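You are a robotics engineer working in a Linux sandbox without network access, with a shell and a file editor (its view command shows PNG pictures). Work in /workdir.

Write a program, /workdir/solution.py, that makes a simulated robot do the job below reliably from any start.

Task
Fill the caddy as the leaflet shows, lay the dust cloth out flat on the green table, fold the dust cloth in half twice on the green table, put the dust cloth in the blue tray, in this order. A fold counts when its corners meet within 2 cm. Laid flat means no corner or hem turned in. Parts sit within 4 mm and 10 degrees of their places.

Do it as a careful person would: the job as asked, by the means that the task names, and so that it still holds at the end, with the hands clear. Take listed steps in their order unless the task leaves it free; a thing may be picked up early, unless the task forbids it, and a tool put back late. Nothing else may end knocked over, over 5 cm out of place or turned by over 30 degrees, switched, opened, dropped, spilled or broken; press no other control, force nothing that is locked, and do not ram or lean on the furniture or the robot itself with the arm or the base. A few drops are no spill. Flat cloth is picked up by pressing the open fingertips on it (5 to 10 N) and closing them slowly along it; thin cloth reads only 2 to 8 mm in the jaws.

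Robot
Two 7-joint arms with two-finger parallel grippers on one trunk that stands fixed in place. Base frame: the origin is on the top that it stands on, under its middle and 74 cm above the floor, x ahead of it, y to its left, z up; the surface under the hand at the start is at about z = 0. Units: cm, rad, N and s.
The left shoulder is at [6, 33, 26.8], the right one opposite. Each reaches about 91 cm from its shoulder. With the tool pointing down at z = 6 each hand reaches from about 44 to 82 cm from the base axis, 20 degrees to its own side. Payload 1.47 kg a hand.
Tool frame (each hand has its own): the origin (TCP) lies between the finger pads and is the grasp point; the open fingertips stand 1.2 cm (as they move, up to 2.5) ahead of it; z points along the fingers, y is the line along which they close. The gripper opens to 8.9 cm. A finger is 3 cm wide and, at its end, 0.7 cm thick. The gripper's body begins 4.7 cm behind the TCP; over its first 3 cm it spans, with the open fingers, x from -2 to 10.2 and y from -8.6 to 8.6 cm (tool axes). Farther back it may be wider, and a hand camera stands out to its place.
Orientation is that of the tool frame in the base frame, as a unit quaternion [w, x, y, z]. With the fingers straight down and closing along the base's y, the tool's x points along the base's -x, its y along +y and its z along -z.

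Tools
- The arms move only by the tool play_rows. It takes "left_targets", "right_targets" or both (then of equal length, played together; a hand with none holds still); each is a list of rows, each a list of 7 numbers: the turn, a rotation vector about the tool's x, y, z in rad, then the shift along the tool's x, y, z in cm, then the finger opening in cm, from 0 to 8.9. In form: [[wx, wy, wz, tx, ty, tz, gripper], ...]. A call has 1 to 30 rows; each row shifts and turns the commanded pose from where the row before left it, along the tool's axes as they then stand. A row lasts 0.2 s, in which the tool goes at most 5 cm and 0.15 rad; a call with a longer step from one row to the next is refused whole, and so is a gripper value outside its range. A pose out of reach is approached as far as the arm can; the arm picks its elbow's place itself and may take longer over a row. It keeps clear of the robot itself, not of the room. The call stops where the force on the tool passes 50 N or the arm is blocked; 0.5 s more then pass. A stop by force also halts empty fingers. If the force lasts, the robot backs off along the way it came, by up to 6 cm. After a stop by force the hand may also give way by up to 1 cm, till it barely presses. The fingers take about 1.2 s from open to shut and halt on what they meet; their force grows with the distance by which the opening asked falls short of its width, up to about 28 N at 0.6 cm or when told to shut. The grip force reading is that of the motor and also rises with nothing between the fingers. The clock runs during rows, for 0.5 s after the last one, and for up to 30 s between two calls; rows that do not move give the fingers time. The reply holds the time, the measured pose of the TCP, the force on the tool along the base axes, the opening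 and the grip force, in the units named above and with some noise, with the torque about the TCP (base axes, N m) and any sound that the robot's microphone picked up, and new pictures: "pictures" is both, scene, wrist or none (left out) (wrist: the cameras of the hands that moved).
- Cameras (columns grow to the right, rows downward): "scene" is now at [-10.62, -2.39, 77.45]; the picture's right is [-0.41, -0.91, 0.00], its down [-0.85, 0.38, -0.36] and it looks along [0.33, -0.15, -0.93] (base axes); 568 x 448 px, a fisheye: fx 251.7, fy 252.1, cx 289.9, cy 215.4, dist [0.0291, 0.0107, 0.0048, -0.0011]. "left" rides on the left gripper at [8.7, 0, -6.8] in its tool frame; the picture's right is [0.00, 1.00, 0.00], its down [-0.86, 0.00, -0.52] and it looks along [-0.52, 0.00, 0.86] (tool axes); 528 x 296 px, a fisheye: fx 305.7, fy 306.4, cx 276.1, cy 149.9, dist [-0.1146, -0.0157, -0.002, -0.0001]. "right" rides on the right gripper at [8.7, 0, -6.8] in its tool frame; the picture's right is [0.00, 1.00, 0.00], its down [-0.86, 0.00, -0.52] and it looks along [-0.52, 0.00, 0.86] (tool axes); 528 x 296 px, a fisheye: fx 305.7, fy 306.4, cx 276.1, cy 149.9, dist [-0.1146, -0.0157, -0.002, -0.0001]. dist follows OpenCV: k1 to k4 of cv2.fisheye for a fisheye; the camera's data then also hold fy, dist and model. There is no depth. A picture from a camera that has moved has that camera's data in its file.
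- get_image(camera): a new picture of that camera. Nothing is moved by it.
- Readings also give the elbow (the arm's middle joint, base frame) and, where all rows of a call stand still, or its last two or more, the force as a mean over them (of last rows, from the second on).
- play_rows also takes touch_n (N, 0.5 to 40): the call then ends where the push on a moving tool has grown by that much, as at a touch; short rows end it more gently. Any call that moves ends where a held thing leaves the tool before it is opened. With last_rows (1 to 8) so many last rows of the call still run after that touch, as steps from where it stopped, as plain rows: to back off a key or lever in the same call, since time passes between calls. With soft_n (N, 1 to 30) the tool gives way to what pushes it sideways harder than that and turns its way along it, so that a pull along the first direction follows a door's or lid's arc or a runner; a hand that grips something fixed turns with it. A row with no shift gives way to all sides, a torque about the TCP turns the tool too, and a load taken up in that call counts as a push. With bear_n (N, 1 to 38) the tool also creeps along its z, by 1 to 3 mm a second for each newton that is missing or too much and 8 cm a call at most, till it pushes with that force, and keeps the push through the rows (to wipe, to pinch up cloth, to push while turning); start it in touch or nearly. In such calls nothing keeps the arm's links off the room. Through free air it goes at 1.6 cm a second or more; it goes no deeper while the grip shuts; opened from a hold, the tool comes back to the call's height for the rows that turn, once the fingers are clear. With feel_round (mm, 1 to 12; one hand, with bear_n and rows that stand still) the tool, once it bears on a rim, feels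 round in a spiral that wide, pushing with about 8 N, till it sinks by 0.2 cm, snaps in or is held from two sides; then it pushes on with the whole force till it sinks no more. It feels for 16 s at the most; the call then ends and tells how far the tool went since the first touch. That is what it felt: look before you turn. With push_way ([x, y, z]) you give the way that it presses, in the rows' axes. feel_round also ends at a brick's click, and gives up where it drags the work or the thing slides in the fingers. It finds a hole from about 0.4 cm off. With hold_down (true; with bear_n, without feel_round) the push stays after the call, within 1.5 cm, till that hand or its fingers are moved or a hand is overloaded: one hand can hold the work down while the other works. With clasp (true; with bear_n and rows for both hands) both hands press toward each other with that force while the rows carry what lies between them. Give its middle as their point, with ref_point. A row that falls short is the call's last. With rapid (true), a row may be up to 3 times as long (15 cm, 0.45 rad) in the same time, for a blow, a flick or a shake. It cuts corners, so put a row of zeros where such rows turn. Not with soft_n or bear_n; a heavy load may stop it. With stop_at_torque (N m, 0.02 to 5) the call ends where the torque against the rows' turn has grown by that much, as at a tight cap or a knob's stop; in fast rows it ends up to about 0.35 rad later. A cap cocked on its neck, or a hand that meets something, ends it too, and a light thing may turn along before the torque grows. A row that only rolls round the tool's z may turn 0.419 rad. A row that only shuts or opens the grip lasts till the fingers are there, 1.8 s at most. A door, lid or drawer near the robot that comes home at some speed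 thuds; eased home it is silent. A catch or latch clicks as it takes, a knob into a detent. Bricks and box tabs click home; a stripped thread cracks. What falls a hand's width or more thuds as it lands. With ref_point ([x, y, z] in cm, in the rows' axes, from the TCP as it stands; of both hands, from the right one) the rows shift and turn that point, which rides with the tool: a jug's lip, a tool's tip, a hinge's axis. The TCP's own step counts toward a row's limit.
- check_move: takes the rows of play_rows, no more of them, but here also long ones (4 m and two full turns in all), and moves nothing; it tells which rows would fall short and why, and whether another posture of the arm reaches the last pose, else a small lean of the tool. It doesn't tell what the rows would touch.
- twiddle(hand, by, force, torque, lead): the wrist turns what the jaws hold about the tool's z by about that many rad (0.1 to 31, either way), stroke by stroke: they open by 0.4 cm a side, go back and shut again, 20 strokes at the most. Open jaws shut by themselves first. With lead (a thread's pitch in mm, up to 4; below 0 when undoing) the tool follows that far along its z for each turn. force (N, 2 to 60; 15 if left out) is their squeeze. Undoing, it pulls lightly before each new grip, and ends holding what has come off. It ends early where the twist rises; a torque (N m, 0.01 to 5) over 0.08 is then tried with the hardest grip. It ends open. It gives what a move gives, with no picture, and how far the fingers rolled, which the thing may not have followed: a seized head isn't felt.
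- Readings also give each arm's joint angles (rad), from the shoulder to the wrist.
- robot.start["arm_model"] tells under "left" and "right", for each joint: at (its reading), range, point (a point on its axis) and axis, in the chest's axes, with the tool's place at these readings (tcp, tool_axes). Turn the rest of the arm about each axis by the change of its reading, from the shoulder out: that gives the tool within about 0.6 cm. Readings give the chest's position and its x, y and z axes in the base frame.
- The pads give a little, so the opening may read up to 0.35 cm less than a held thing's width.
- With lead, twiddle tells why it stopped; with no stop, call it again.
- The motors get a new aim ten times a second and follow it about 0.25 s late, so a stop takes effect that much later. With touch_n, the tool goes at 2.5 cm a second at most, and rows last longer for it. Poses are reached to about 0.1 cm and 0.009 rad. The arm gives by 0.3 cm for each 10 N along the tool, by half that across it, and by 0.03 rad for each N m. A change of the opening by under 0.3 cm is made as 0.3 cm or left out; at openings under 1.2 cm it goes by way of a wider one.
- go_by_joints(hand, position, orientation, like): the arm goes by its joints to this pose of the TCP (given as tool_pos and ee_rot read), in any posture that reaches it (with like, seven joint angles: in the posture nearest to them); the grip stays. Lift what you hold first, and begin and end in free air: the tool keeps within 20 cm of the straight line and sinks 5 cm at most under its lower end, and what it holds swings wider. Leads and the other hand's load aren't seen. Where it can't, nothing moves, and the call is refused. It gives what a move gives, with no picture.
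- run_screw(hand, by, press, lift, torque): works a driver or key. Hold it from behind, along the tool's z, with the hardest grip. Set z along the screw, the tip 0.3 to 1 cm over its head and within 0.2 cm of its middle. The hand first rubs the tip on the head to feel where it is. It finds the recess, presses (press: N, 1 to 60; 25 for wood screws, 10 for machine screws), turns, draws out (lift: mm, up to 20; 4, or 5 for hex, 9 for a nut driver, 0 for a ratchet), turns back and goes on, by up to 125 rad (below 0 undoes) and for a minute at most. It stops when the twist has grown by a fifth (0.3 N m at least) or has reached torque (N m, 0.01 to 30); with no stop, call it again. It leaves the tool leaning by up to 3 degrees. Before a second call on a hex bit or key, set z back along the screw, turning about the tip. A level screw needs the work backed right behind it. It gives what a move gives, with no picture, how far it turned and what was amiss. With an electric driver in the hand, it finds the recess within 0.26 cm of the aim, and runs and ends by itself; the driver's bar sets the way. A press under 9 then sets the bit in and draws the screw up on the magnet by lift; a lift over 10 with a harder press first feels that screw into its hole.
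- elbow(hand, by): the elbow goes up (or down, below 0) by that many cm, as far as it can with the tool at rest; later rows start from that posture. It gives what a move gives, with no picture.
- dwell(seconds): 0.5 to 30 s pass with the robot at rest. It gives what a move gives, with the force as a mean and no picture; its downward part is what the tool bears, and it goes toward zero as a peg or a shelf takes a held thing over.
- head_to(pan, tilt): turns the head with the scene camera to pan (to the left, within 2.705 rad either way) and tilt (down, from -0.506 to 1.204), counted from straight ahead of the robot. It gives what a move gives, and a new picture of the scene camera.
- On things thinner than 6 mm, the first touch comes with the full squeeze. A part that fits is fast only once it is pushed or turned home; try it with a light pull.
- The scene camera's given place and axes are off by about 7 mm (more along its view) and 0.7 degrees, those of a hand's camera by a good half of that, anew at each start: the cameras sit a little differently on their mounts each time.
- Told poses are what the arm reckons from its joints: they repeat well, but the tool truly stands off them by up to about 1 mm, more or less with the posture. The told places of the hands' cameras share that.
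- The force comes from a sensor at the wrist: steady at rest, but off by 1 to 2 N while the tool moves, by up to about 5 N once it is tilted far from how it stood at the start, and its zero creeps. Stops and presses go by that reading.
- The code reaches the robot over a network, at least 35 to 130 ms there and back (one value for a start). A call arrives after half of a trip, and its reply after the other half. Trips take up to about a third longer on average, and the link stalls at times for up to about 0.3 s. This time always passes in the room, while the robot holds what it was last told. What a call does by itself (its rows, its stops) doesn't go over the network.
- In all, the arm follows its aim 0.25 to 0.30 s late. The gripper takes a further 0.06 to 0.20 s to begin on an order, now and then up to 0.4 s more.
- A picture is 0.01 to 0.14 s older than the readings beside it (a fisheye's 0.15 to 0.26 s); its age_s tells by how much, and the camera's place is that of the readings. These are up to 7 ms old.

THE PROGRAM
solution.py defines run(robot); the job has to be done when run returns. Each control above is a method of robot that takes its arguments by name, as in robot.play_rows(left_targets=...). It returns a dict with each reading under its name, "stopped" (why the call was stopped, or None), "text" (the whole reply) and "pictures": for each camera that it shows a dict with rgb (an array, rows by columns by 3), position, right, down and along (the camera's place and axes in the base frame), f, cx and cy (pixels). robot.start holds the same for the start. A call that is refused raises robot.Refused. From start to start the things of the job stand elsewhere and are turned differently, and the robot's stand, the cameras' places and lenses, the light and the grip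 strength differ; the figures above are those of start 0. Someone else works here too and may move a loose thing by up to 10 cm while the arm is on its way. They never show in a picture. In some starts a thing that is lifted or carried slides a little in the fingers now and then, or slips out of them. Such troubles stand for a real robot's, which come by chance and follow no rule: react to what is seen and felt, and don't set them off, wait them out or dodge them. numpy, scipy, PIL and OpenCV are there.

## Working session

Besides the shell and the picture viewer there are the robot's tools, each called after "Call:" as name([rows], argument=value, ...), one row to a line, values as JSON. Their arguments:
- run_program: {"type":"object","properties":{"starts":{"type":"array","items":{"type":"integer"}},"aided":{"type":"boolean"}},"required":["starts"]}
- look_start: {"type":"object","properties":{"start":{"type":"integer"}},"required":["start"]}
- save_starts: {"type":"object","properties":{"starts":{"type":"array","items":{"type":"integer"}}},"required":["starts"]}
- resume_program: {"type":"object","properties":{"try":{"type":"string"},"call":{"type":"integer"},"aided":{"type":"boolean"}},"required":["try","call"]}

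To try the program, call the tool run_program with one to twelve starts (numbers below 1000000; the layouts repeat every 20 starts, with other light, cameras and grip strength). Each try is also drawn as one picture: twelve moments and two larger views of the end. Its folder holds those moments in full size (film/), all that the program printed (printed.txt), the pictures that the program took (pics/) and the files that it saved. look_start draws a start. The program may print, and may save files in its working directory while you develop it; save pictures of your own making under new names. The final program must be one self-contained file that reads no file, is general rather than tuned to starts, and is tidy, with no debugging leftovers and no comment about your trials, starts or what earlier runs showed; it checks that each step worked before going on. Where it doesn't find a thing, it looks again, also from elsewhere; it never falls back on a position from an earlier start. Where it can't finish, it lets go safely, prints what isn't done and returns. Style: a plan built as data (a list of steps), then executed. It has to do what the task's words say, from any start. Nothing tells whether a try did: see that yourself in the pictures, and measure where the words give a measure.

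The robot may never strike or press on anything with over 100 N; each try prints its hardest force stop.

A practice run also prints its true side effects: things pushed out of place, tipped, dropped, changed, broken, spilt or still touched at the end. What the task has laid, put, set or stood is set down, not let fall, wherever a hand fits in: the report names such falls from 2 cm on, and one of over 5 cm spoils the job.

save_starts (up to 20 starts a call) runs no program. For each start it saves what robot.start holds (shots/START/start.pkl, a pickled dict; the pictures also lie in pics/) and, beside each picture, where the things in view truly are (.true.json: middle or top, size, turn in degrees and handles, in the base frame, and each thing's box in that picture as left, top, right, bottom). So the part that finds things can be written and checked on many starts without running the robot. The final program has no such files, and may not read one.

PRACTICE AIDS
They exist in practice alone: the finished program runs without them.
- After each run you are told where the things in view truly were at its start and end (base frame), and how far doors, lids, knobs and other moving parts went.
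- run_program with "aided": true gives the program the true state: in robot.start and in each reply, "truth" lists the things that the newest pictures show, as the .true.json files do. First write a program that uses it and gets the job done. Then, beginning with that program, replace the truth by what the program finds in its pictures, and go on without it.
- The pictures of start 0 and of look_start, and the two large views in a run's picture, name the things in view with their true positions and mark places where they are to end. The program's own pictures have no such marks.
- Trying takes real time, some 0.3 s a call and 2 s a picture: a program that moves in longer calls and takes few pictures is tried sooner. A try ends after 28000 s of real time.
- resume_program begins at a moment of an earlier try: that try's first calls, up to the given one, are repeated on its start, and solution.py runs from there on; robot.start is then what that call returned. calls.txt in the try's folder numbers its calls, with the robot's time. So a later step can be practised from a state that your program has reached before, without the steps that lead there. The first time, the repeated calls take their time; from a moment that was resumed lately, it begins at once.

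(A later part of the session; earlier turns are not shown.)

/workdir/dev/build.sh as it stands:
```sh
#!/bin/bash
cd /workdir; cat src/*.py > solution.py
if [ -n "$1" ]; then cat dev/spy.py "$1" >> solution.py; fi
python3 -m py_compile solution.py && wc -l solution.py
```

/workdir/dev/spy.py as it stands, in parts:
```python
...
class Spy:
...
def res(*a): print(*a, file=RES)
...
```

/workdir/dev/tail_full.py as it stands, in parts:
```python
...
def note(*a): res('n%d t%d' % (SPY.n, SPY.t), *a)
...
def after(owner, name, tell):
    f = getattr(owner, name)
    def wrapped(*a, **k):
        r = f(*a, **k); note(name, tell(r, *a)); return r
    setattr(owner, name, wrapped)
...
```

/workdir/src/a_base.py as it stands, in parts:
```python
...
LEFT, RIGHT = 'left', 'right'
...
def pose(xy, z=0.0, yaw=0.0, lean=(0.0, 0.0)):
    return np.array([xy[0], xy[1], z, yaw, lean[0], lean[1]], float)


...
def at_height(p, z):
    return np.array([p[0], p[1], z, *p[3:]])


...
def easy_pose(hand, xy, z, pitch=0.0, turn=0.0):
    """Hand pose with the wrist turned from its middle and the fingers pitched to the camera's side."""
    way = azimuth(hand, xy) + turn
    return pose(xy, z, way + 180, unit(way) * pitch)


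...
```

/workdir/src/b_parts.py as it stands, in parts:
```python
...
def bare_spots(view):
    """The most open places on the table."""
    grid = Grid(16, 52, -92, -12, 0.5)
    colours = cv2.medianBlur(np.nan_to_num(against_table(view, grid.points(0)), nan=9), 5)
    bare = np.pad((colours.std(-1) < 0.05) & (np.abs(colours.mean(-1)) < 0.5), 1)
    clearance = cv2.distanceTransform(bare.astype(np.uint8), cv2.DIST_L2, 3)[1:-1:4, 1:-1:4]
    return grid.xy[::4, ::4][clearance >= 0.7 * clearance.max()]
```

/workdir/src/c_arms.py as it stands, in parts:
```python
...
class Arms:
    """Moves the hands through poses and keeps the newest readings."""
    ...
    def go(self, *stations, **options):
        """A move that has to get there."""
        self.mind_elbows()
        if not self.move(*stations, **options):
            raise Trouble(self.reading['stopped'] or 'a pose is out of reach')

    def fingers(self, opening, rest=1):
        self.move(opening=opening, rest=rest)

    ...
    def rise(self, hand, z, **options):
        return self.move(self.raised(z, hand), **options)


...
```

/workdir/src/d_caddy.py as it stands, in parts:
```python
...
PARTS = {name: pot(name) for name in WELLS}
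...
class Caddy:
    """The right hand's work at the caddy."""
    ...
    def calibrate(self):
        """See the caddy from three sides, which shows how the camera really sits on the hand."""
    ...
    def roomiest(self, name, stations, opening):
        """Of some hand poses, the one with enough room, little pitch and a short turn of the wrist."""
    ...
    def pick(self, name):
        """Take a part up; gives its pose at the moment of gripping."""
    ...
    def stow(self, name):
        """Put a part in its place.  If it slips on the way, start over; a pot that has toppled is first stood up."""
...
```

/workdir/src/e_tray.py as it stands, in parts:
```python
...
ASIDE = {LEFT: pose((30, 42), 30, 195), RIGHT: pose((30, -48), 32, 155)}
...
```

```bash
cd /workdir && cat src/g_spread.py src/h_fold.py src/i_plan.py
```

```text
# ---------------------------------------------------------------- laying the cloth flat

DIAGONAL_SPAN, EDGE_SPAN = 52.0, 38.5
DIP, ABOVE_THE_VIEW = 7.0, 35.0


def lowest_change(high, low, xy, way):
    """The ray to the lowest point that the cloth comes to between two level views of a place, or None."""
    def upright_plane(places):
        return np.concatenate([xy + places[..., 1:] * unit(way + 90), places[..., :1]], -1)

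    grid = Grid(-2, 36, -17, 17, 0.15)
    gain = np.median((high.rgb + 1) / (low.rgb + 1))
    old, new = (np.minimum(np.nan_to_num(view.colours(upright_plane(grid.xy))) * factor, 235 * min(gain, 1))
                for view, factor in ((high, 1), (low, gain)))
    old, new = (cv2.GaussianBlur(colours, (0, 0), 1.0) for colours in (old, new))
    outline = outline_of((norm(new - old) > 0.2 * high.rgb.mean()) & (redness(new) > -10), grid)
    if outline is None:
        return None
    return low.place, upright_plane(outline[outline[:, 0] < outline[:, 0].min() + 0.3].mean(0)) - low.place


class Spreader:
    """Finds the corners of the cloth by letting it hang, and lays it out by those of a long edge."""

    def __init__(self, cloth):
        self.cloth, self.arms = cloth, cloth.arms
        self.span, self.outward, self.changer = None, 90, RIGHT

    def apart(self, x, z, span=None):
        """Both hands with their corners pointing outward, as far as the wrists allow."""
        poses = {}
        for hand, side in SIDE.items():
            xy = (x, self.cloth.centre + side * (span or self.span - 1) / 2)
            tip, middle = self.cloth.outward[hand], azimuth(hand, xy) + 180
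            yaw = 180 + side * 90 if tip is None else nearest(side * self.outward - tip, 180)
            poses[hand] = upright(hand, xy, z, np.clip(yaw, middle - 135, middle + 135))
        return poses

    def stretch(self, x, z, outward, least, most):
        """Hold the cloth up between the hands and draw them apart till it is taut; False if one of them loses it."""
        arms = self.arms
        self.outward = outward
        if arms.move(arms.raised(16, LEFT, RIGHT), self.apart(x, z, least), step=3, rest=1):
            arms.move(self.apart(x, z, most), step=0.5, touch_n=2.5)
            self.span = norm((arms.pose(LEFT) - arms.pose(RIGHT))[:2])
            return all(map(self.cloth.holds, SIDE))
        return False

    def find_lowest(self, hand, plumb):
        """The lowest point of the hanging cloth, seen from two sides as it is let down and lifted again, or None."""
        arms, holder = self.arms, OTHER[hand]
        heights, rays = [arms.pose(holder), shifted(arms.pose(holder), z=-DIP)], []
        for way, order in ((180 + SIDE[hand] * 45, 1), (180 + SIDE[hand] * 95, -1)):
            arms.go({hand: pose(plumb - unit(way) * 18, 23, way, unit(way) * 52)}, opening={hand: WIDE_OPEN}, rest=2)
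            views = [arms.look(hand)]
            arms.go({holder: heights[::order][1]}, step=1.5, rest=3)
            views.append(arms.look(hand))
            rays.append(lowest_change(*views[::order], plumb, way))
        if not any(rays):
            return np.append(plumb, ABOVE_THE_VIEW)
        if not all(rays):
            return None
        tip, miss = meeting_point(rays)
        return tip + UP * DIP if miss < 1.2 and norm(tip[:2] - plumb) < 15 else None

    def catch_lowest(self, holder, top):
        """Let the cloth hang from one hand; the other takes its lowest point, which is a corner, by its faces."""
        arms, cloth, hand = self.arms, self.cloth, OTHER[holder]
        plumb, side = np.array([cloth.edge - 15, cloth.centre]), SIDE[hand]
        out = azimuth(holder, plumb)
        arms.go(arms.raised(30, holder))
        for twist, turn in ((70, 80), (35, 80), (100, 60), (55, 55), (85, 80), (20, 70)):
            arms.go({holder: fingertips(plumb, top, out + 180 + side * twist, unit(out) * 55)}, step=3.5)
            tip = self.find_lowest(hand, plumb)
            if not cloth.holds(holder):
                break
            if tip is None:
                continue
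            lift = np.clip(19 - tip[2], 36 - top, 66 - top)
            top += lift
            if tip[2] > 29:
                continue
            way = 180 + side * turn
            grip = pose(tip[:2] + unit(way) * 0.5, max(tip[2] + lift + 2.6, 14), way, unit(way) * 80)
            arms.go({hand: shifted(grip, unit(way) * -13), holder: shifted(arms.pose(holder), z=lift)}, step=3)
            arms.go({hand: grip}, step=2)
            arms.fingers({hand: 0})
            if cloth.holds(hand):
                cloth.outward[hand] = None
                arms.go({hand: shifted(grip, (0, side * 8), 4),
                         holder: pose(plumb - (2, side * 13), grip[2] + 14, 180 + side * 20)}, step=3)
                return
            arms.go({hand: shifted(grip, unit(way) * -14)}, opening={hand: WIDE_OPEN})
        raise Trouble('the hanging corner of the cloth could not be caught')

    def change_over(self):
        """Laid down by its diagonal, the cloth shows two flaps; one hand changes over to the tip of the upper one.

        Gives the hand that keeps its corner.
        """
        arms, cloth = self.arms, self.cloth
        arms.go(self.apart(22, 28), self.apart(19, 25), step=2, rest=3)
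        arms.go(self.apart(26, 19), self.apart(cloth.edge - 5, 4), step=2, rest=1)
        tips = {hand: (tip, outward) for _, tip, outward in reversed(tips_of(cloth.overview())) for hand in SIDE
                if tip[0] < cloth.edge - 16 and abs(norm(tip - arms.pose(OTHER[hand])[:2]) - 41) < 5}
        hand = next(iter(tips)) if len(tips) == 1 else self.changer
        keeper = self.changer = OTHER[hand]
        cloth.let_go(hand)
        if hand in tips:
            arms.go({keeper: shifted(arms.pose(keeper), (-2, -SIDE[keeper] * 5), 1)}, step=2)
            seen = cloth.look_at_tip(hand, *tips[hand], SIDE[hand] * 135)
            if seen is not None and not is_covered(cloth.view, *seen) and cloth.pinch_tip(hand, *seen, SIDE[hand] * 135):
                self.changer = hand
        return keeper

    def take_long_edge(self):
        """Pass the cloth from corner to corner till the hands hold its diagonal, and from that get to a long edge."""
        arms, cloth = self.arms, self.cloth
        holder, too_short = cloth.take_up(), 0
        for attempt in range(8):
            self.catch_lowest(holder, 66 if attempt else 62)
            holder = OTHER[holder]
            if attempt and self.stretch(34, 28, 90, 34, DIAGONAL_SPAN):
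                if self.span < DIAGONAL_SPAN - 4:
                    too_short += 1
                else:
                    holder = self.change_over()
                    if cloth.holds(OTHER[holder]) and self.stretch(40, 32, 135, 28, 46) and abs(self.span - EDGE_SPAN - 1) < 5:
                        return
            if all(map(cloth.holds, SIDE)):
                arms.go(self.apart(34, 28, 25), step=3)
            elif not cloth.holds(holder):
                holder = OTHER[holder]
            if too_short == 3 or not cloth.holds(holder):
                break
            cloth.let_go(OTHER[holder])
            cloth.aside(OTHER[holder])
        raise Trouble('the hands did not get to the ends of a long edge')

    def lay_inward(self):
        """Draw the hanging cloth in over the table's edge, which smooths its free corners."""
        edge = self.cloth.edge
        self.arms.go(self.apart(edge + 6, 32), self.apart(edge + 6, 9), step=3, rest=2)
        self.arms.go(self.apart(edge - 4, 5.5), self.apart(edge - 26, 2.5), self.apart(edge - 30, 0.6), step=2)
        self.cloth.let_go(LEFT, RIGHT)

    def lay_outward(self):
        """Take the cloth by its far corners and lay it anew; let go beyond the table's edge, they fall open."""
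        arms, cloth = self.arms, self.cloth
        cloth.aside(LEFT, RIGHT)
        outline = cloth.overview()
        if area(outline) < 0.72 * LONG * SHORT or abs(norm(farthest(outline, 45) - farthest(outline, -45)) - LONG) > 4:
            raise Trouble('the cloth has not come open')
        for hand, side in SIDE.items():
            if not any(cloth.pinch_tip(hand, farthest(cloth.overview(), side * 45), side * 45) for _ in range(2)):
                raise Trouble('a far corner of the cloth could not be pinched')
        if not self.stretch(40, 32, 45, 28, 46) or abs(self.span - EDGE_SPAN) > 4.5:
            raise Trouble('the hands do not hold a long edge of the cloth')
        arms.go(self.apart(18, 32.5), step=3, rest=4)
        arms.go(self.apart(20, 28.5), self.apart(28, 21.5), self.apart(46, 4.5), self.apart(cloth.edge + 2.5, 1.4), step=2)
        cloth.let_go(LEFT, RIGHT)

    def smooth(self):
        """Drag the cloth in by its near corners till it lies square and wholly on the table."""
        cloth = self.cloth
        self.arms.go(self.arms.raised(14, RIGHT), {RIGHT: pose((44, -34), 26, 180)})
        outline = cloth.from_above(LEFT, (cloth.edge - 16, cloth.centre), 47)
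        starts = {hand: farthest(outline, side * 135) - unit(side * 135) * 3.2 for hand, side in SIDE.items()}
        span = norm(starts[LEFT] - starts[RIGHT])
        goals = {hand: (cloth.edge - SHORT, cloth.centre + side * (span / 2 + 0.1)) for hand, side in SIDE.items()}
        self.arms.go({LEFT: upright(LEFT, starts[LEFT], 16, 135)})
        cloth.drag(starts, goals, {LEFT: 135, RIGHT: 225})

    def is_flat(self):
        cloth = self.cloth
        cloth.aside(RIGHT)
        return Sheet(cloth.from_above(LEFT, (cloth.edge - 17, cloth.centre), 47)).measures(SHORT, LONG, 1.0, 1.05)

    def lay_flat(self):
        self.take_long_edge()
        self.lay_inward()
        for _ in range(3):
            if self.is_flat():
                return
            self.lay_outward()
            self.smooth()
        if not self.is_flat():
            raise Trouble('the cloth does not lie flat')


# ---------------------------------------------------------------- folding and stowing the cloth
# A path lists, for the lower fingertips of both hands: how far along, height, pitch and opening.

FIRST_FOLD = [(14, 18, -20, 0), (-3, 2.5, -35, 0), (-5, 1, -38, 0)]
FIRST_RELEASE = [(-8.6, 1.4, -38, 4), (-12.5, 8, -30, 4)]
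UNDER_THE_EDGE = [(3.8, 1, 30, 7), (3.8, -2.6, 33, 7), (0.3, -2.6, 40, 7)]
GRIP_TWO_LAYERS = [(0.3, 0.2, 40, 4), (0, 0.4, 40, 2.5), (0, 0.4, 40, 0)]
GRIP_FOUR_LAYERS = [(0.3, 0.4, 40, 4), (-0.3, 0.7, 40, 2.5), (-0.3, 0.7, 40, 0)]
OFF_THE_TABLE = [(3, 4, 25, 0), (5, 18, 8, 0), (6, 31, 0, 0)]
BACK_OVER_THE_EDGE = [(6, 20, 0, 0), (-8, 15, -8, 0), (-28.3, 9.5, -8, 0), (-20.8, 11.5, 0, 0)]
SECOND_FOLD = [(-8.4, 6.3, 35, 0), (-3.4, 1.6, 35, 0)]
SECOND_RELEASE = [(-1.4, 1.7, 35, 2.5), (2.6, 3, 22, 2.5), (2.6, 10, 10, 2.5)]
INTO_THE_TRAY = [(-3, 18.5, 25, 0), (-3, 14, 25, 0), (5, 11.5, 25, 0), (11.5, 6, 28, 0), (15.5, 2.5, 30, 0)]
TRAY_RELEASE = [(17, 2.3, 35, 2.5), (19.5, 2.5, 18, 2.5), (20.5, 6, 10, 2.5), (20.5, 14, 0, 2.5)]
GRIP_SPAN = 17.9


class Folder:
    """Folds the flat cloth with both hands and carries it to the tray."""

    def __init__(self, cloth):
        self.cloth, self.arms, self.tray = cloth, cloth.arms, cloth.tray
        self.sheet = None

    def along(self, path, origin, way, span=GRIP_SPAN):
        return [(side_by_side(origin + unit(way) * out, z, way, span, pitch, opening), opening)
                for out, z, pitch, opening in path]

    def inspect(self, xy, z, depth, width, slack, flaw, height=0.4):
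        """Measure the cloth from above; it has to be a rectangle of this size."""
        self.cloth.aside(RIGHT)
        self.sheet = Sheet(self.cloth.from_above(LEFT, xy, z, height))
        if not self.sheet.measures(depth, width, slack, flaw):
            raise Trouble('the edges of the cloth do not meet')

    def fold_once(self):
        """Pinch the cloth at both ends of its middle line, lift it so that it hangs doubled, and lay it down."""
        arms, cloth = self.arms, self.cloth
        self.inspect((cloth.edge - 17, cloth.centre), 47, SHORT, LONG, 1.2, 1.3, 0.2)
        span = self.sheet.depth - 3.6
        pinches = side_by_side(self.sheet.middle, 0.6, self.sheet.way - 90, span)
        arms.go({LEFT: at_height(pinches[LEFT], 16)}, {hand: at_height(p, 14) for hand, p in pinches.items()},
                opening={LEFT: PINCH_OPENING, RIGHT: PINCH_OPENING})
        if not cloth.squeeze(pinches):
            raise Trouble('the middle of the cloth could not be pinched')
        origin = np.array([cloth.edge - 1.5 - SHORT / 2, 0])
        arms.go(arms.raised(20, LEFT, RIGHT), side_by_side(origin + (0, -26), 22.5, -90, span, -20), step=2.5, rest=4)
        arms.go(*self.along(FIRST_FOLD, origin, -90, span), step=2, rest=1)
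        arms.move(*self.along(FIRST_RELEASE, origin, -90, span), step=0.8)
        self.inspect(origin + (0, -4), 32, SHORT, LONG / 2 + 0.2, 0.9, 1.4)

    def drag_to_edge(self, overhang):
        """Slide the folded cloth till its far end stands a little over the edge, where fingers can get under it."""
        sheet, cloth = self.sheet, self.cloth
        starts = {hand: sheet.point(sheet.depth / 2 - 6, side * GRIP_SPAN / 2) for hand, side in SIDE.items()}
        goals = {hand: (cloth.edge + overhang - 6, side * GRIP_SPAN / 2) for hand, side in SIDE.items()}
        self.arms.go({LEFT: upright(LEFT, starts[LEFT] + (0, 4), 16, 270)}, {RIGHT: upright(RIGHT, starts[RIGHT] - (0, 8), 14, 270)})
        cloth.drag(starts, goals, {LEFT: 270, RIGHT: 270})

    def grip_at_edge(self, path, least):
        arms, brink = self.arms, np.array([self.cloth.edge, 0])
        arms.go(side_by_side(brink + (2, 0), 8, 0, GRIP_SPAN, 30, 7), opening={LEFT: 7, RIGHT: 7})
        arms.move(*self.along(UNDER_THE_EDGE, brink, 0), step=1, touch_n=8)
        arms.move(*self.along(path, brink, 0), step=0.6, rest=2)
        if min(arms.width(LEFT), arms.width(RIGHT)) < least:
            raise Trouble('the fingers did not get all the layers of the cloth')

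    def free_end(self):
        """The middle of the far end of the half that lies on the table, and its outward heading."""
        grid = Grid(self.cloth.edge - 11, self.cloth.edge, -18, 18, 0.1)
        outline = outline_of(self.cloth.cells(LEFT, grid) | self.cloth.cells(RIGHT, grid), grid)
        if outline is None:
            raise Trouble('the free end of the cloth is not in view')
        end = Sheet(outline)
        if abs(end.width - LONG / 2) > 1.5 or outline[:, 0].max() > self.cloth.edge - 1:
            raise Trouble('the free end of the cloth is out of place')
        return end.point(end.depth / 2, 0), end.way

    def fold_again(self):
        """Grip one end by its faces, lay the cloth so that the other is the far one, and bring the first onto it."""
        arms, brink = self.arms, np.array([self.cloth.edge, 0])
        self.drag_to_edge(2.0)
        self.grip_at_edge(GRIP_TWO_LAYERS, 0.22)
        arms.go(*self.along(OFF_THE_TABLE, brink, 0), step=2, rest=3)
        arms.go(*self.along(BACK_OVER_THE_EDGE, brink, 0), step=1.5, rest=1)
        end, way = self.free_end()
        arms.go(*self.along(SECOND_FOLD, end, way), step=1.5)
        arms.move(*self.along(SECOND_RELEASE, end, way), step=0.6)
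        self.inspect(end - (SHORT / 4, 0), 24, SHORT / 2 + 0.1, LONG / 2 + 0.2, 1.0, 1.5, 0.8)

    def stow(self):
        """Bring the tray up to the folded cloth, carry the cloth over by its open end and trail it in."""
        arms, tray = self.arms, self.tray
        self.drag_to_edge(2.7)
        self.cloth.aside(RIGHT)
        tray.slide_to_packet()
        arms.go({LEFT: pose((48, 16), 20, 270), RIGHT: pose((48, -16), 20, 270)})
        self.grip_at_edge(GRIP_FOUR_LAYERS, 0.35)
        way = nearest(tray.where[3], 90, 180) - 180
        wall = tray.where[:2] - unit(way) * (TRAY_HALF[0] - TRAY_WALL)
        turning = [((self.cloth.edge - 2, 0), 6, 0, 35), ((46, 0), 20, 0, 25), ((40, 8), 20, -30, 25), ((36, 18), 20, -60, 25),
                   (wall + unit(way) * 8, 19, way, 25)]
        arms.go(*[side_by_side(xy, z, heading_there, GRIP_SPAN, pitch) for xy, z, heading_there, pitch in turning], step=2.5)
        arms.go(*self.along(INTO_THE_TRAY, wall, way), step=1.5)
        arms.move(*self.along(TRAY_RELEASE, wall, way), step=0.8)
        arms.go({LEFT: shifted(arms.pose(LEFT), (4, 4), 4), RIGHT: shifted(arms.pose(RIGHT), (0, -16), 4)})
        self.inspect(tray.where[:2], 26, LONG / 2 + 0.2, SHORT / 2 + 0.1, 1.2, 1.6, 1.2)
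        outline = np.insert(self.sheet.outline, 2, 0, axis=1)
        if gap_to_box(outline, tray.where, TRAY_HALF, TRAY_TOP).max() > 0:
            raise Trouble('the cloth is not wholly in the tray')


# ---------------------------------------------------------------- the plan

FRESH_STARTS = 10


def plan(arms, caddy, tray, cloth):
    """The steps of the job: what is to be done, how, and the step to go back to if it does not come off."""
    spreader, folder = Spreader(cloth), Folder(cloth)
    anew = 'make room for the cloth'
    return [
        ('measure the caddy', caddy.calibrate, None),
        *[(f'put the {name} in the caddy', lambda name=name: caddy.stow(name), None) for name in PARTS],
        ('take the right hand aside', lambda: cloth.aside(RIGHT), None),
        ('measure the tray and the table', tray.measure, None),
        (anew, cloth.make_room, None),
        ('lay the cloth flat', spreader.lay_flat, anew),
        ('fold the cloth in half', folder.fold_once, anew),
        ('fold the cloth in half again', folder.fold_again, anew),
        ('put the cloth in the tray', folder.stow, anew),
        ('slide the tray back to its place', tray.slide_home, None),
        ('take the hands clear', lambda: cloth.aside(LEFT, RIGHT), None),
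    ]


def run(robot):
    def attempt(name, action):
        try:
            action()
            return True
        except (Trouble, robot.Refused) as trouble:
            print(f'Could not {name}: {trouble}.')
            return False

    arms = Arms(robot)
    caddy, tray = Caddy(arms), Tray(arms)
    cloth = Cloth(arms, caddy, tray)
    steps = plan(arms, caddy, tray, cloth)
    names = [name for name, _, _ in steps]
    index, fresh_starts = 0, FRESH_STARTS
    while index < len(steps):
        name, action, back_to = steps[index]
        if attempt(name, action):
            index += 1
        elif fresh_starts:
            index, fresh_starts = names.index(back_to or name), fresh_starts - 1
        else:
            attempt('put down what the hands hold', cloth.set_down)
            undone = names[index:-2] + [name for name, action, _ in steps[-2:] if not attempt(name, action)]
            print('Not done:', '; '.join(undone) or 'nothing')
            return
    print('The job is done.')
```

```bash
cd /workdir && cat dev/spy.py dev/exp.py dev/res.sh dev/lg.sh dev/pics.py; ls runs | tail -20; nproc
```

```text
# ---- dev only
import sys, time, json, pickle, traceback
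np.set_printoptions(precision=2, suppress=True, linewidth=200)
LOG = open('log.txt', 'w', buffering=1)
def log(*a): print(*a, file=LOG)
class Spy:
    def __init__(s, robot): s.r = robot; s.start = robot.start; s.n = 0; s.truth = robot.start.get('truth', []); s.t = 0; s.Refused = robot.Refused
    def __getattr__(s, name):
        f = getattr(s.r, name)
        def call(**kw):
            r = f(**kw); s.n += 1
            if r.get('truth'): s.truth = r['truth']
            who = '>'.join(fr.name for fr in traceback.extract_stack()[:-1] if fr.name not in ('play', 'move', 'go', 'run', '<module>', 'call', 'wrapped', '<lambda>', '<genexpr>', 'real_run', 'step') and 'solution' in fr.filename)
            s.t = r.get('t', s.t)
            if name == 'get_image':
                c = [t for t in r.get('truth') or [] if t['name'] == 'dust cloth']
                log(s.n, who, 'PIC', kw['camera'], *([str(c[0].get('own_corners')).replace(' ', ''), c[0].get('lies_open'), c[0].get('top_z')] if c else [])); return r
            if name == 'head_to': log(s.n, who, 'HEAD '); return r
            if 'left_tool_pos' not in r: log(s.n, who, name, r['text'][:100]); return r
            a = Arms.__new__(Arms); a.reading = r
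            hands = [h for h in (LEFT, RIGHT) if h + '_targets' in kw or kw.get('hand') == h]
            odd = [l[l.find("(row"):][:130] if "(row" in l else l[:150] for l in r['text'].split('\n') if any(w in l for w in ('out of reach', 'sound', 'fall short', 'felt', 'sank'))]
            log(s.n, who, 't%.0f' % r['t'], *[f"{h[0]}{a.pose(h).round(1).tolist()} F{a.force(h).round(1).tolist()} w{a.width(h)} e{np.round(r[h+'_elbow']).astype(int).tolist()}".replace(' ', '').replace('F', ' F').replace('w', ' w').replace('e[', ' e[') for h in hands], (r['stopped'] or '').split(':')[-1][:42], *odd)
            return r
        return call
def trace(owner, *names):
    for name in names:
        def make(f, name):
            def wrapped(*a, **k):
                r = f(*a, **k); log('   =', name, *[x for x in a if isinstance(x, str)], str(r)[:300].replace('array', '').replace('\n', '')); return r
            return wrapped
        if isinstance(owner, dict): owner[name] = make(owner[name], name)
        else: setattr(owner, name, make(getattr(owner, name), name))
def truth(robot, tag='', cam='scene'):
    r = robot.get_image(camera=cam)
    for t in robot.truth:
        if t['name'] == 'dust cloth':
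            log('   TRUTH', tag, t['own_corners'], 'open', t['lies_open'], 'top', t['top_z']); return np.array(t['own_corners'])

def corners(robot, cam='scene'):
    robot.get_image(camera=cam)
    t = [t for t in robot.truth if t['name'] == 'dust cloth'][0]
    return np.array(t['own_corners']), t
def sides(C): return np.array([norm(C[i] - C[j]) for i, j in ((0,1),(2,3),(1,2),(0,3),(0,2),(1,3))]).round(1)
RES = open('res.txt', 'w', buffering=1)
def res(*a): print(*a, file=RES)
def report(robot, tag):
    C, t = corners(robot); res(tag, 'n', robot.n, sides(C), C.tolist(), t['lies_open'], t['top_z']); return C

def variant(options):
    import os
    f = '/workdir/my/counter'; k = int(open(f).read()) if os.path.exists(f) else 0
    open(f, 'w').write(str(k + 1)); res('variant', options[k % len(options)]); return options[k % len(options)]
def setup(robot, state):
    global SPY
    SPY = Spy(robot); arms = Arms(SPY); caddy, tray = Caddy(arms), Tray(arms); cloth = Cloth(arms, caddy, tray)
    for o, d in zip((arms, caddy, tray, cloth), pickle.load(open('/workdir/runs/' + state, 'rb'))[1]): o.__dict__.update(d)
    if 'left_tool_pos' not in arms.reading: arms.reading = SPY.dwell(seconds=0.5)
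    for h in SIDE: arms.opening[h] = 0 if arms.width(h) < 1.5 else round(min(arms.width(h), 8.9), 1)
    return SPY, arms, caddy, tray, cloth
def rep(tag, cam='scene'):
    C, t = corners(SPY, cam); note(tag, str(C.tolist()).replace(' ', ''), sides(C), t['lies_open'], t['top_z']); return C
#!/bin/bash
# res.sh run : short form of the notes of all starts of a run
for d in /workdir/runs/$1*; do echo "== ${d##*/}"; grep -vE "in the caddy|>> (measure|take the|lay the|make room)|find_lowest \[" $d/res.txt | sed 's/ t[0-9]* / /; s/Trouble//; s/pinch_tip/pt/; s/catch_lowest/catch/; s/true sides/T/; s/find_lowest None.*/lowest None/; s/measures/M/; s/ right/ R/; s/ left/ L/; s/True/ok/; s/False/NO/' | cut -c1-170 | awk '/!!|>>| M /{if(b)print b; b=""; print; next}{b=b $0 " | "}END{if(b)print b}'; done
#!/bin/bash
# lg.sh run from to
awk -v a=$2 -v b=$3 '$1>=a && $1<=b' /workdir/runs/${1/s/_start}/log.txt | sed 's/lay_flat>//; s/take_long_edge>//; s/>outline>look//; s/ e\[[^]]*\]//g; s/-0\.0/0/g; s/\.0\([],]\)/\1/g; s/the force on the tool changed by as much/TOUCH/' | cut -c1-${4:-220}
# pics.py scale cols run:n,n,.. ... : montage of the pictures taken at (or last before) these calls -> my/a.png
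import sys, glob, cv2, numpy as np
def pic_of(run, n):
    d = sorted(glob.glob(f'/workdir/runs/{run}' + ('' if '_' in run else '*')))[-1]
    calls = [int(l.split()[0]) for l in open(d + '/log.txt') if ' PIC ' in l or ' HEAD ' in l or (l.split()[1:2] == ['measure'] and 'w' not in l)]
    files = sorted(glob.glob(d + '/pics/*.png'), key=lambda f: int(f.split('/')[-1].split('_')[0]))
    files = files[len(files) - len(calls):]
    k = max(i for i, c in enumerate(calls) if c <= n)
    return files[k], calls[k]
def montage(ims, cols, scale=1, out='/workdir/my/a.png'):
    ims = [cv2.resize(i, None, fx=scale, fy=scale, interpolation=cv2.INTER_AREA) for i in ims]
    h, w = max(i.shape[0] for i in ims), max(i.shape[1] for i in ims)
    ims = [np.pad(i, ((0, h - i.shape[0]), (0, w - i.shape[1]), (0, 0))) for i in ims]
    while len(ims) % cols and len(ims) > cols: ims.append(ims[0] * 0)
    cv2.imwrite(out, np.vstack([np.hstack(ims[i:i + cols]) for i in range(0, len(ims), cols)]))
def label(im, t): cv2.putText(im, t, (3, 18), 0, .6, (0, 255, 255), 2); return im
def wanted(args): return [(a.split(':')[0].replace('s', '_start'), int(n)) for a in args for n in a.split(':')[1].split(',')]
if __name__ == '__main__':
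    ims = []
    for run, n in wanted(sys.argv[3:]):
        f, c = pic_of(run, n); im = cv2.imread(f)
        if 'scene' in f: im = im[40:336, 20:548]
        ims.append(label(im.copy(), f'{run[-7:]} {c} {f.split("_")[-1][0]}'))
    montage(ims, int(sys.argv[2]), float(sys.argv[1]))
051_start9
052_start11
052_start14
052_start16
052_start3
052_start6
052_start9
053_start21
053_start24
053_start25
053_start26
053_start28
053_start36
054_start25
055_start41
055_start43
055_start46
055_start52
055_start55
055_start58
2
```

```bash
cd /workdir && cat > my/t2.py <<'EOF'
def run(robot):
    global SPY
    SPY = robot = Spy(robot); arms = Arms(robot); caddy = Caddy(arms)
    caddy.calibrate()
    rng = np.random.default_rng(int(abs(caddy.where[3]) * 100) % 1000)
    pots = ['yellow pot', 'blue pot', 'green pot']
    for name in [pots[rng.integers(3)], 'brush']:
        try:
            held = caddy.pick(name); arms.rise(RIGHT, 20)
            spots = [held[:2]] if name != 'brush' else bare_spots(caddy.table_view)
            t0 = rng.choice([-110, -80, -50])
            st = caddy.roomiest(name, [easy_pose(RIGHT, s, 5.6, 62, t0 + t) for s in spots for t in range(-20, 21, 20)], 6)
            arms.go({RIGHT: at_height(pose(st, 0, st[3]), 20)}, {RIGHT: at_height(st, 20)}, {RIGHT: st}, step=3); arms.fingers({RIGHT: 8.9}, rest=4); arms.rise(RIGHT, 20)
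            arms.go({RIGHT: at_height(pose(st, 0, st[3]), 20)})
            note('staged', name, st.round(0))
        except Trouble as e: res(name, e); arms.fingers({RIGHT: 8.9}); arms.rise(RIGHT, 20)
    after(Caddy, 'pick', lambda r, s, n: '%s %s' % (n, r.round(1)))
    after(Caddy, 'put_down', lambda r, s, n, *a: '%s' % n)
    after(Caddy, 'is_seated', lambda r, s, n: '%s %s' % (n, r))
    after(Caddy, 'note_stray', lambda r, s, v, n: '%s %s %s' % (n, r, s.parts[n].round(1) if r else ''))
    for name in PARTS:
        for k in range(2):
            try: caddy.stow(name); break
            except (Trouble, robot.Refused) as e: note('!!', name, e)
    arms.go({RIGHT: ASIDE[RIGHT]})
    print('seated', len(caddy.seated))
EOF
cat dev/tail_full.py my/t2.py > my/tail.py; dev/build.sh my/tail.py
```

```text
1859 solution.py
```

Call:
run_program(starts=[60,62,67,69,73,77], aided=true)

```text
start 60: the program ran to its end; ended at 312 s after 195 calls; force stops 1, the hardest at 62 N; side effects: none; picture: runs/056_start60/film.png
truly, at the start (base frame, cm): touch-up caddy middle [26.6, -72.2, 2.7], turned 82.0 degrees; green paint sample middle [40.1, -74.8, 3.0], turned 171.0 degrees; blue paint sample middle [47.4, -73.0, 3.0], turned 150.0 degrees; yellow paint sample middle [26.9, -48.6, 3.0], turned 2.0 degrees; small tape roll middle [51.1, -54.1, 1.2], turned -79.0 degrees; round sash brush middle [46.0, -63.0, 6.9], turned 90.0 degrees; dust cloth middle [33.0, -25.5, 2.4], its own corners [[36.5, -13.3, 0.4], [27.0, -15.6, 1.7], [22.8, -23.0, 0.1], [36.8, -32.9, 0.1]], 22% lying open; green table top [24.0, -30.0, 0.0], turned 90.0 degrees; blue tray top [26.5, 8.8, 0.4], turned 116.0 degrees; leaflet middle [7.3, -74.4, 13.3], turned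 89.0 degrees; blue tray middle [26.5, 8.8, 1.8], turned 116.0 degrees
truly, at the end (base frame, cm): touch-up caddy middle [26.6, -72.2, 2.7], turned 82.0 degrees; green paint sample middle [23.0, -77.8, 3.6], turned 149.0 degrees; blue paint sample middle [23.8, -71.7, 3.6], turned 37.0 degrees; yellow paint sample middle [24.8, -65.6, 3.6], turned 2.0 degrees; small tape roll middle [29.0, -78.1, 3.8], turned -20.0 degrees; round sash brush middle [46.8, -63.5, 6.9], turned 116.0 degrees; dust cloth middle [33.0, -25.5, 2.4], its own corners [[36.5, -13.3, 0.4], [27.0, -15.6, 1.7], [22.8, -23.0, 0.1], [36.8, -32.9, 0.1]], 22% lying open; green table top [24.0, -30.0, 0.0], turned 90.0 degrees; blue tray top [26.5, 8.8, 0.4], turned 116.0 degrees; blue tray middle [26.5, 8.8, 1.8], turned 116.0 degrees; leaflet middle [7.3, -74.4, 13.3], turned 89.0 degrees
seated 4

start 62: the program ran to its end; ended at 278 s after 159 calls; force stops 0; side effects: none; picture: runs/056_start62/film.png
truly, at the start (base frame, cm): touch-up caddy middle [24.6, -72.6, 2.7], turned 81.0 degrees; green paint sample middle [48.9, -56.8, 3.0], turned -151.0 degrees; blue paint sample middle [36.8, -76.6, 3.0], turned 170.0 degrees; yellow paint sample middle [47.7, -81.2, 3.0], turned 69.0 degrees; small tape roll middle [30.8, -92.2, 1.2], turned -123.0 degrees; round sash brush middle [46.0, -63.0, 6.9], turned 90.0 degrees; dust cloth middle [30.4, -30.3, 2.3], its own corners [[42.2, -20.5, 1.0], [29.6, -17.8, 0.1], [23.8, -23.6, 0.3], [30.2, -38.3, 0.1]], 24% lying open; green table top [24.0, -30.0, 0.0], turned 90.0 degrees; blue tray top [30.3, 8.7, 0.4], turned 86.0 degrees; leaflet middle [5.1, -79.0, 13.3], turned 90.0 degrees; blue tray middle [30.3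, 8.7, 1.8], turned 86.0 degrees
truly, at the end (base frame, cm): touch-up caddy middle [24.6, -72.6, 2.7], turned 81.0 degrees; green paint sample middle [20.9, -78.1, 3.6], turned 174.0 degrees; blue paint sample middle [21.8, -72.2, 3.6], turned 140.0 degrees; yellow paint sample middle [22.9, -66.0, 3.6], turned 69.0 degrees; small tape roll middle [26.9, -78.5, 3.8], turned -83.0 degrees; round sash brush middle [28.9, -67.0, 6.9], turned -105.0 degrees; dust cloth middle [30.4, -30.3, 2.3], its own corners [[42.2, -20.5, 1.0], [29.6, -17.8, 0.1], [23.8, -23.6, 0.3], [30.2, -38.3, 0.1]], 24% lying open; green table top [24.0, -30.0, 0.0], turned 90.0 degrees; blue tray top [30.3, 8.7, 0.4], turned 86.0 degrees; blue tray middle [30.3, 8.7, 1.8], turned 86.0 degrees
seated 5

start 67: the program ran to its end; ended at 312 s after 178 calls; force stops 0; side effects: none; picture: runs/056_start67/film.png
truly, at the start (base frame, cm): touch-up caddy middle [23.6, -55.1, 2.7], turned -85.0 degrees; green paint sample middle [45.5, -75.7, 3.0], turned -117.0 degrees; blue paint sample middle [49.7, -67.2, 3.0], turned -161.0 degrees; yellow paint sample middle [21.6, -72.1, 3.0], turned -140.0 degrees; small tape roll middle [37.4, -50.9, 1.2], turned -93.0 degrees; round sash brush middle [46.0, -53.0, 6.9], turned 90.0 degrees; dust cloth middle [31.4, -26.9, 1.9], its own corners [[36.5, -14.3, 0.4], [27.3, -16.1, 2.0], [23.9, -26.4, 2.2], [31.9, -34.7, 0.1]], 28% lying open; green table top [24.0, -20.0, 0.0], turned 90.0 degrees; blue tray top [28.4, 8.6, 0.4], turned 87.0 degrees; leaflet middle [5.1, -69.0, 13.3], turned 90.0 degrees; blue tray middle [28.4, 8.6, 1.8], turned 87.0 degrees
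truly, at the end (base frame, cm): touch-up caddy middle [23.6, -55.1, 2.7], turned -85.0 degrees; green paint sample middle [25.8, -48.6, 3.6], turned -19.0 degrees; blue paint sample middle [26.4, -54.9, 3.6], turned -170.0 degrees; yellow paint sample middle [27.0, -61.1, 3.6], turned -140.0 degrees; small tape roll middle [19.8, -50.0, 3.8], turned -82.0 degrees; round sash brush middle [20.7, -61.6, 6.9], turned -161.0 degrees; dust cloth middle [31.4, -26.9, 1.9], its own corners [[36.5, -14.3, 0.4], [27.3, -16.1, 2.0], [23.9, -26.4, 2.2], [31.9, -34.7, 0.1]], 28% lying open; green table top [24.0, -20.0, 0.0], turned 90.0 degrees; blue tray top [28.4, 8.6, 0.4], turned 87.0 degrees; blue tray middle [28.4, 8.6, 1.8], turned 87.0 degrees; leaflet middle [5.1, -69.0, 13.3], turned 90.0 degrees
seated 5

start 69: the program ran to its end; ended at 419 s after 217 calls; force stops 0; side effects: none; picture: runs/056_start69/film.png
truly, at the start (base frame, cm): touch-up caddy middle [24.0, -63.8, 2.7], turned 96.0 degrees; green paint sample middle [42.7, -37.9, 3.0], turned 178.0 degrees; blue paint sample middle [48.7, -63.2, 3.0], turned 91.0 degrees; yellow paint sample middle [50.3, -42.5, 3.0], turned 164.0 degrees; small tape roll middle [41.6, -66.5, 1.2], turned 4.0 degrees; round sash brush middle [46.0, -53.0, 6.9], turned 90.0 degrees; dust cloth middle [31.2, -20.6, 2.1], its own corners [[34.4, -8.9, 1.5], [25.4, -12.1, 0.1], [24.5, -16.8, 0.1], [34.1, -30.1, 1.3]], 23% lying open; green table top [24.0, -20.0, 0.0], turned 90.0 degrees; blue tray top [25.1, 10.3, 0.4], turned 105.0 degrees; blue tray middle [25.1, 10.3, 1.8], turned 105.0 degrees; leaflet middle [5.4, -69.1, 13.3], turned 91.0 degrees
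truly, at the end (base frame, cm): touch-up caddy middle [24.1, -63.8, 2.7], turned 96.0 degrees; green paint sample middle [21.9, -70.1, 3.6], turned 158.0 degrees; blue paint sample middle [21.2, -64.0, 3.6], turned 40.0 degrees; yellow paint sample middle [20.6, -57.8, 3.6], turned -98.0 degrees; small tape roll middle [27.9, -68.9, 3.8], turned 49.0 degrees; round sash brush middle [26.6, -57.3, 6.9], turned -95.0 degrees; dust cloth middle [31.2, -20.6, 2.1], its own corners [[34.4, -8.9, 1.5], [25.4, -12.1, 0.1], [24.5, -16.8, 0.1], [34.1, -30.1, 1.3]], 23% lying open; green table top [24.0, -20.0, 0.0], turned 90.0 degrees; blue tray top [25.1, 10.3, 0.4], turned 105.0 degrees; blue tray middle [25.1, 10.3, 1.8], turned 105.0 degrees; leaflet middle [5.4, -69.1, 13.3], turned 91.0 degrees
seated 5

start 73: the program ran to its end; ended at 554 s after 294 calls; force stops 0; side effects: none; picture: runs/056_start73/film.png
truly, at the start (base frame, cm): touch-up caddy middle [25.3, -74.0, 2.7], turned -98.0 degrees; green paint sample middle [37.0, -52.6, 3.0], turned 24.0 degrees; blue paint sample middle [44.9, -58.3, 3.0], turned -87.0 degrees; yellow paint sample middle [40.8, -44.0, 3.0], turned -90.0 degrees; small tape roll middle [44.8, -69.6, 1.2], turned 114.0 degrees; round sash brush middle [46.0, -53.0, 6.9], turned 90.0 degrees; dust cloth middle [24.0, -17.0, 2.2], its own corners [[30.5, -5.1, 1.2], [19.1, -7.1, 0.1], [16.0, -13.7, 0.1], [23.4, -25.2, 1.9]], 22% lying open; green table top [24.0, -20.0, 0.0], turned 90.0 degrees; blue tray top [27.8, 11.5, 0.4], turned 79.0 degrees; leaflet middle [5.1, -69.0, 13.3], turned 90.0 degrees; blue tray middle [27.8, 11.5, 1.8], turned 79.0 degrees
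truly, at the end (base frame, cm): touch-up caddy middle [25.1, -74.0, 2.7], turned -99.0 degrees; green paint sample middle [28.7, -68.4, 3.6], turned 167.0 degrees; blue paint sample middle [27.8, -74.3, 3.6], turned -117.0 degrees; yellow paint sample middle [26.9, -80.5, 3.6], turned -91.0 degrees; small tape roll middle [22.6, -68.0, 3.8], turned 133.0 degrees; round sash brush middle [20.8, -79.6, 6.9], turned 53.0 degrees; dust cloth middle [24.0, -17.0, 2.2], its own corners [[30.5, -5.1, 1.2], [19.1, -7.1, 0.1], [16.0, -13.7, 0.1], [23.4, -25.2, 1.9]], 22% lying open; green table top [24.0, -20.0, 0.0], turned 90.0 degrees; blue tray top [27.8, 11.5, 0.4], turned 79.0 degrees; leaflet middle [6.1, -70.8, 13.3], turned 89.0 degrees; blue tray middle [27.8, 11.5, 1.8], turned 79.0 degrees
seated 5

start 77: the program ran to its end; ended at 391 s after 188 calls; force stops 0; side effects: none; picture: runs/056_start77/film.png
truly, at the start (base frame, cm): touch-up caddy middle [27.4, -69.3, 2.7], turned 106.0 degrees; green paint sample middle [21.5, -46.0, 3.0], turned -80.0 degrees; blue paint sample middle [43.0, -73.0, 3.0], turned -90.0 degrees; yellow paint sample middle [35.7, -45.6, 3.0], turned 152.0 degrees; small tape roll middle [38.1, -89.9, 1.2], turned -86.0 degrees; round sash brush middle [46.0, -63.0, 6.9], turned 90.0 degrees; dust cloth middle [28.5, -34.4, 2.4], its own corners [[40.0, -26.1, 0.3], [27.7, -23.7, 1.0], [19.9, -28.6, 0.1], [26.9, -43.5, 0.1]], 22% lying open; green table top [24.0, -30.0, 0.0], turned 90.0 degrees; blue tray top [23.9, 3.2, 0.4], turned 81.0 degrees; leaflet middle [6.7, -78.0, 13.3], turned 89.0 degrees; blue tray middle [23.9, 3.2, 1.8], turned 81.0 degrees
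truly, at the end (base frame, cm): touch-up caddy middle [27.4, -69.3, 2.7], turned 106.0 degrees; green paint sample middle [26.4, -76.0, 3.6], turned -99.0 degrees; blue paint sample middle [24.7, -70.1, 3.6], turned 157.0 degrees; yellow paint sample middle [23.1, -64.2, 3.6], turned 133.0 degrees; small tape roll middle [32.2, -73.6, 3.8], turned -26.0 degrees; round sash brush middle [28.9, -62.4, 6.9], turned -110.0 degrees; dust cloth middle [28.5, -34.3, 2.4], its own corners [[39.7, -26.0, 0.1], [27.6, -23.7, 1.0], [19.9, -28.6, 0.1], [26.9, -43.5, 0.1]], 22% lying open; green table top [24.0, -30.0, 0.0], turned 90.0 degrees; blue tray top [23.9, 3.2, 0.4], turned 81.0 degrees; blue tray middle [23.9, 3.2, 1.8], turned 81.0 degrees; leaflet middle [6.7, -78.0, 13.3], turned 89.0 degrees
seated 5
```

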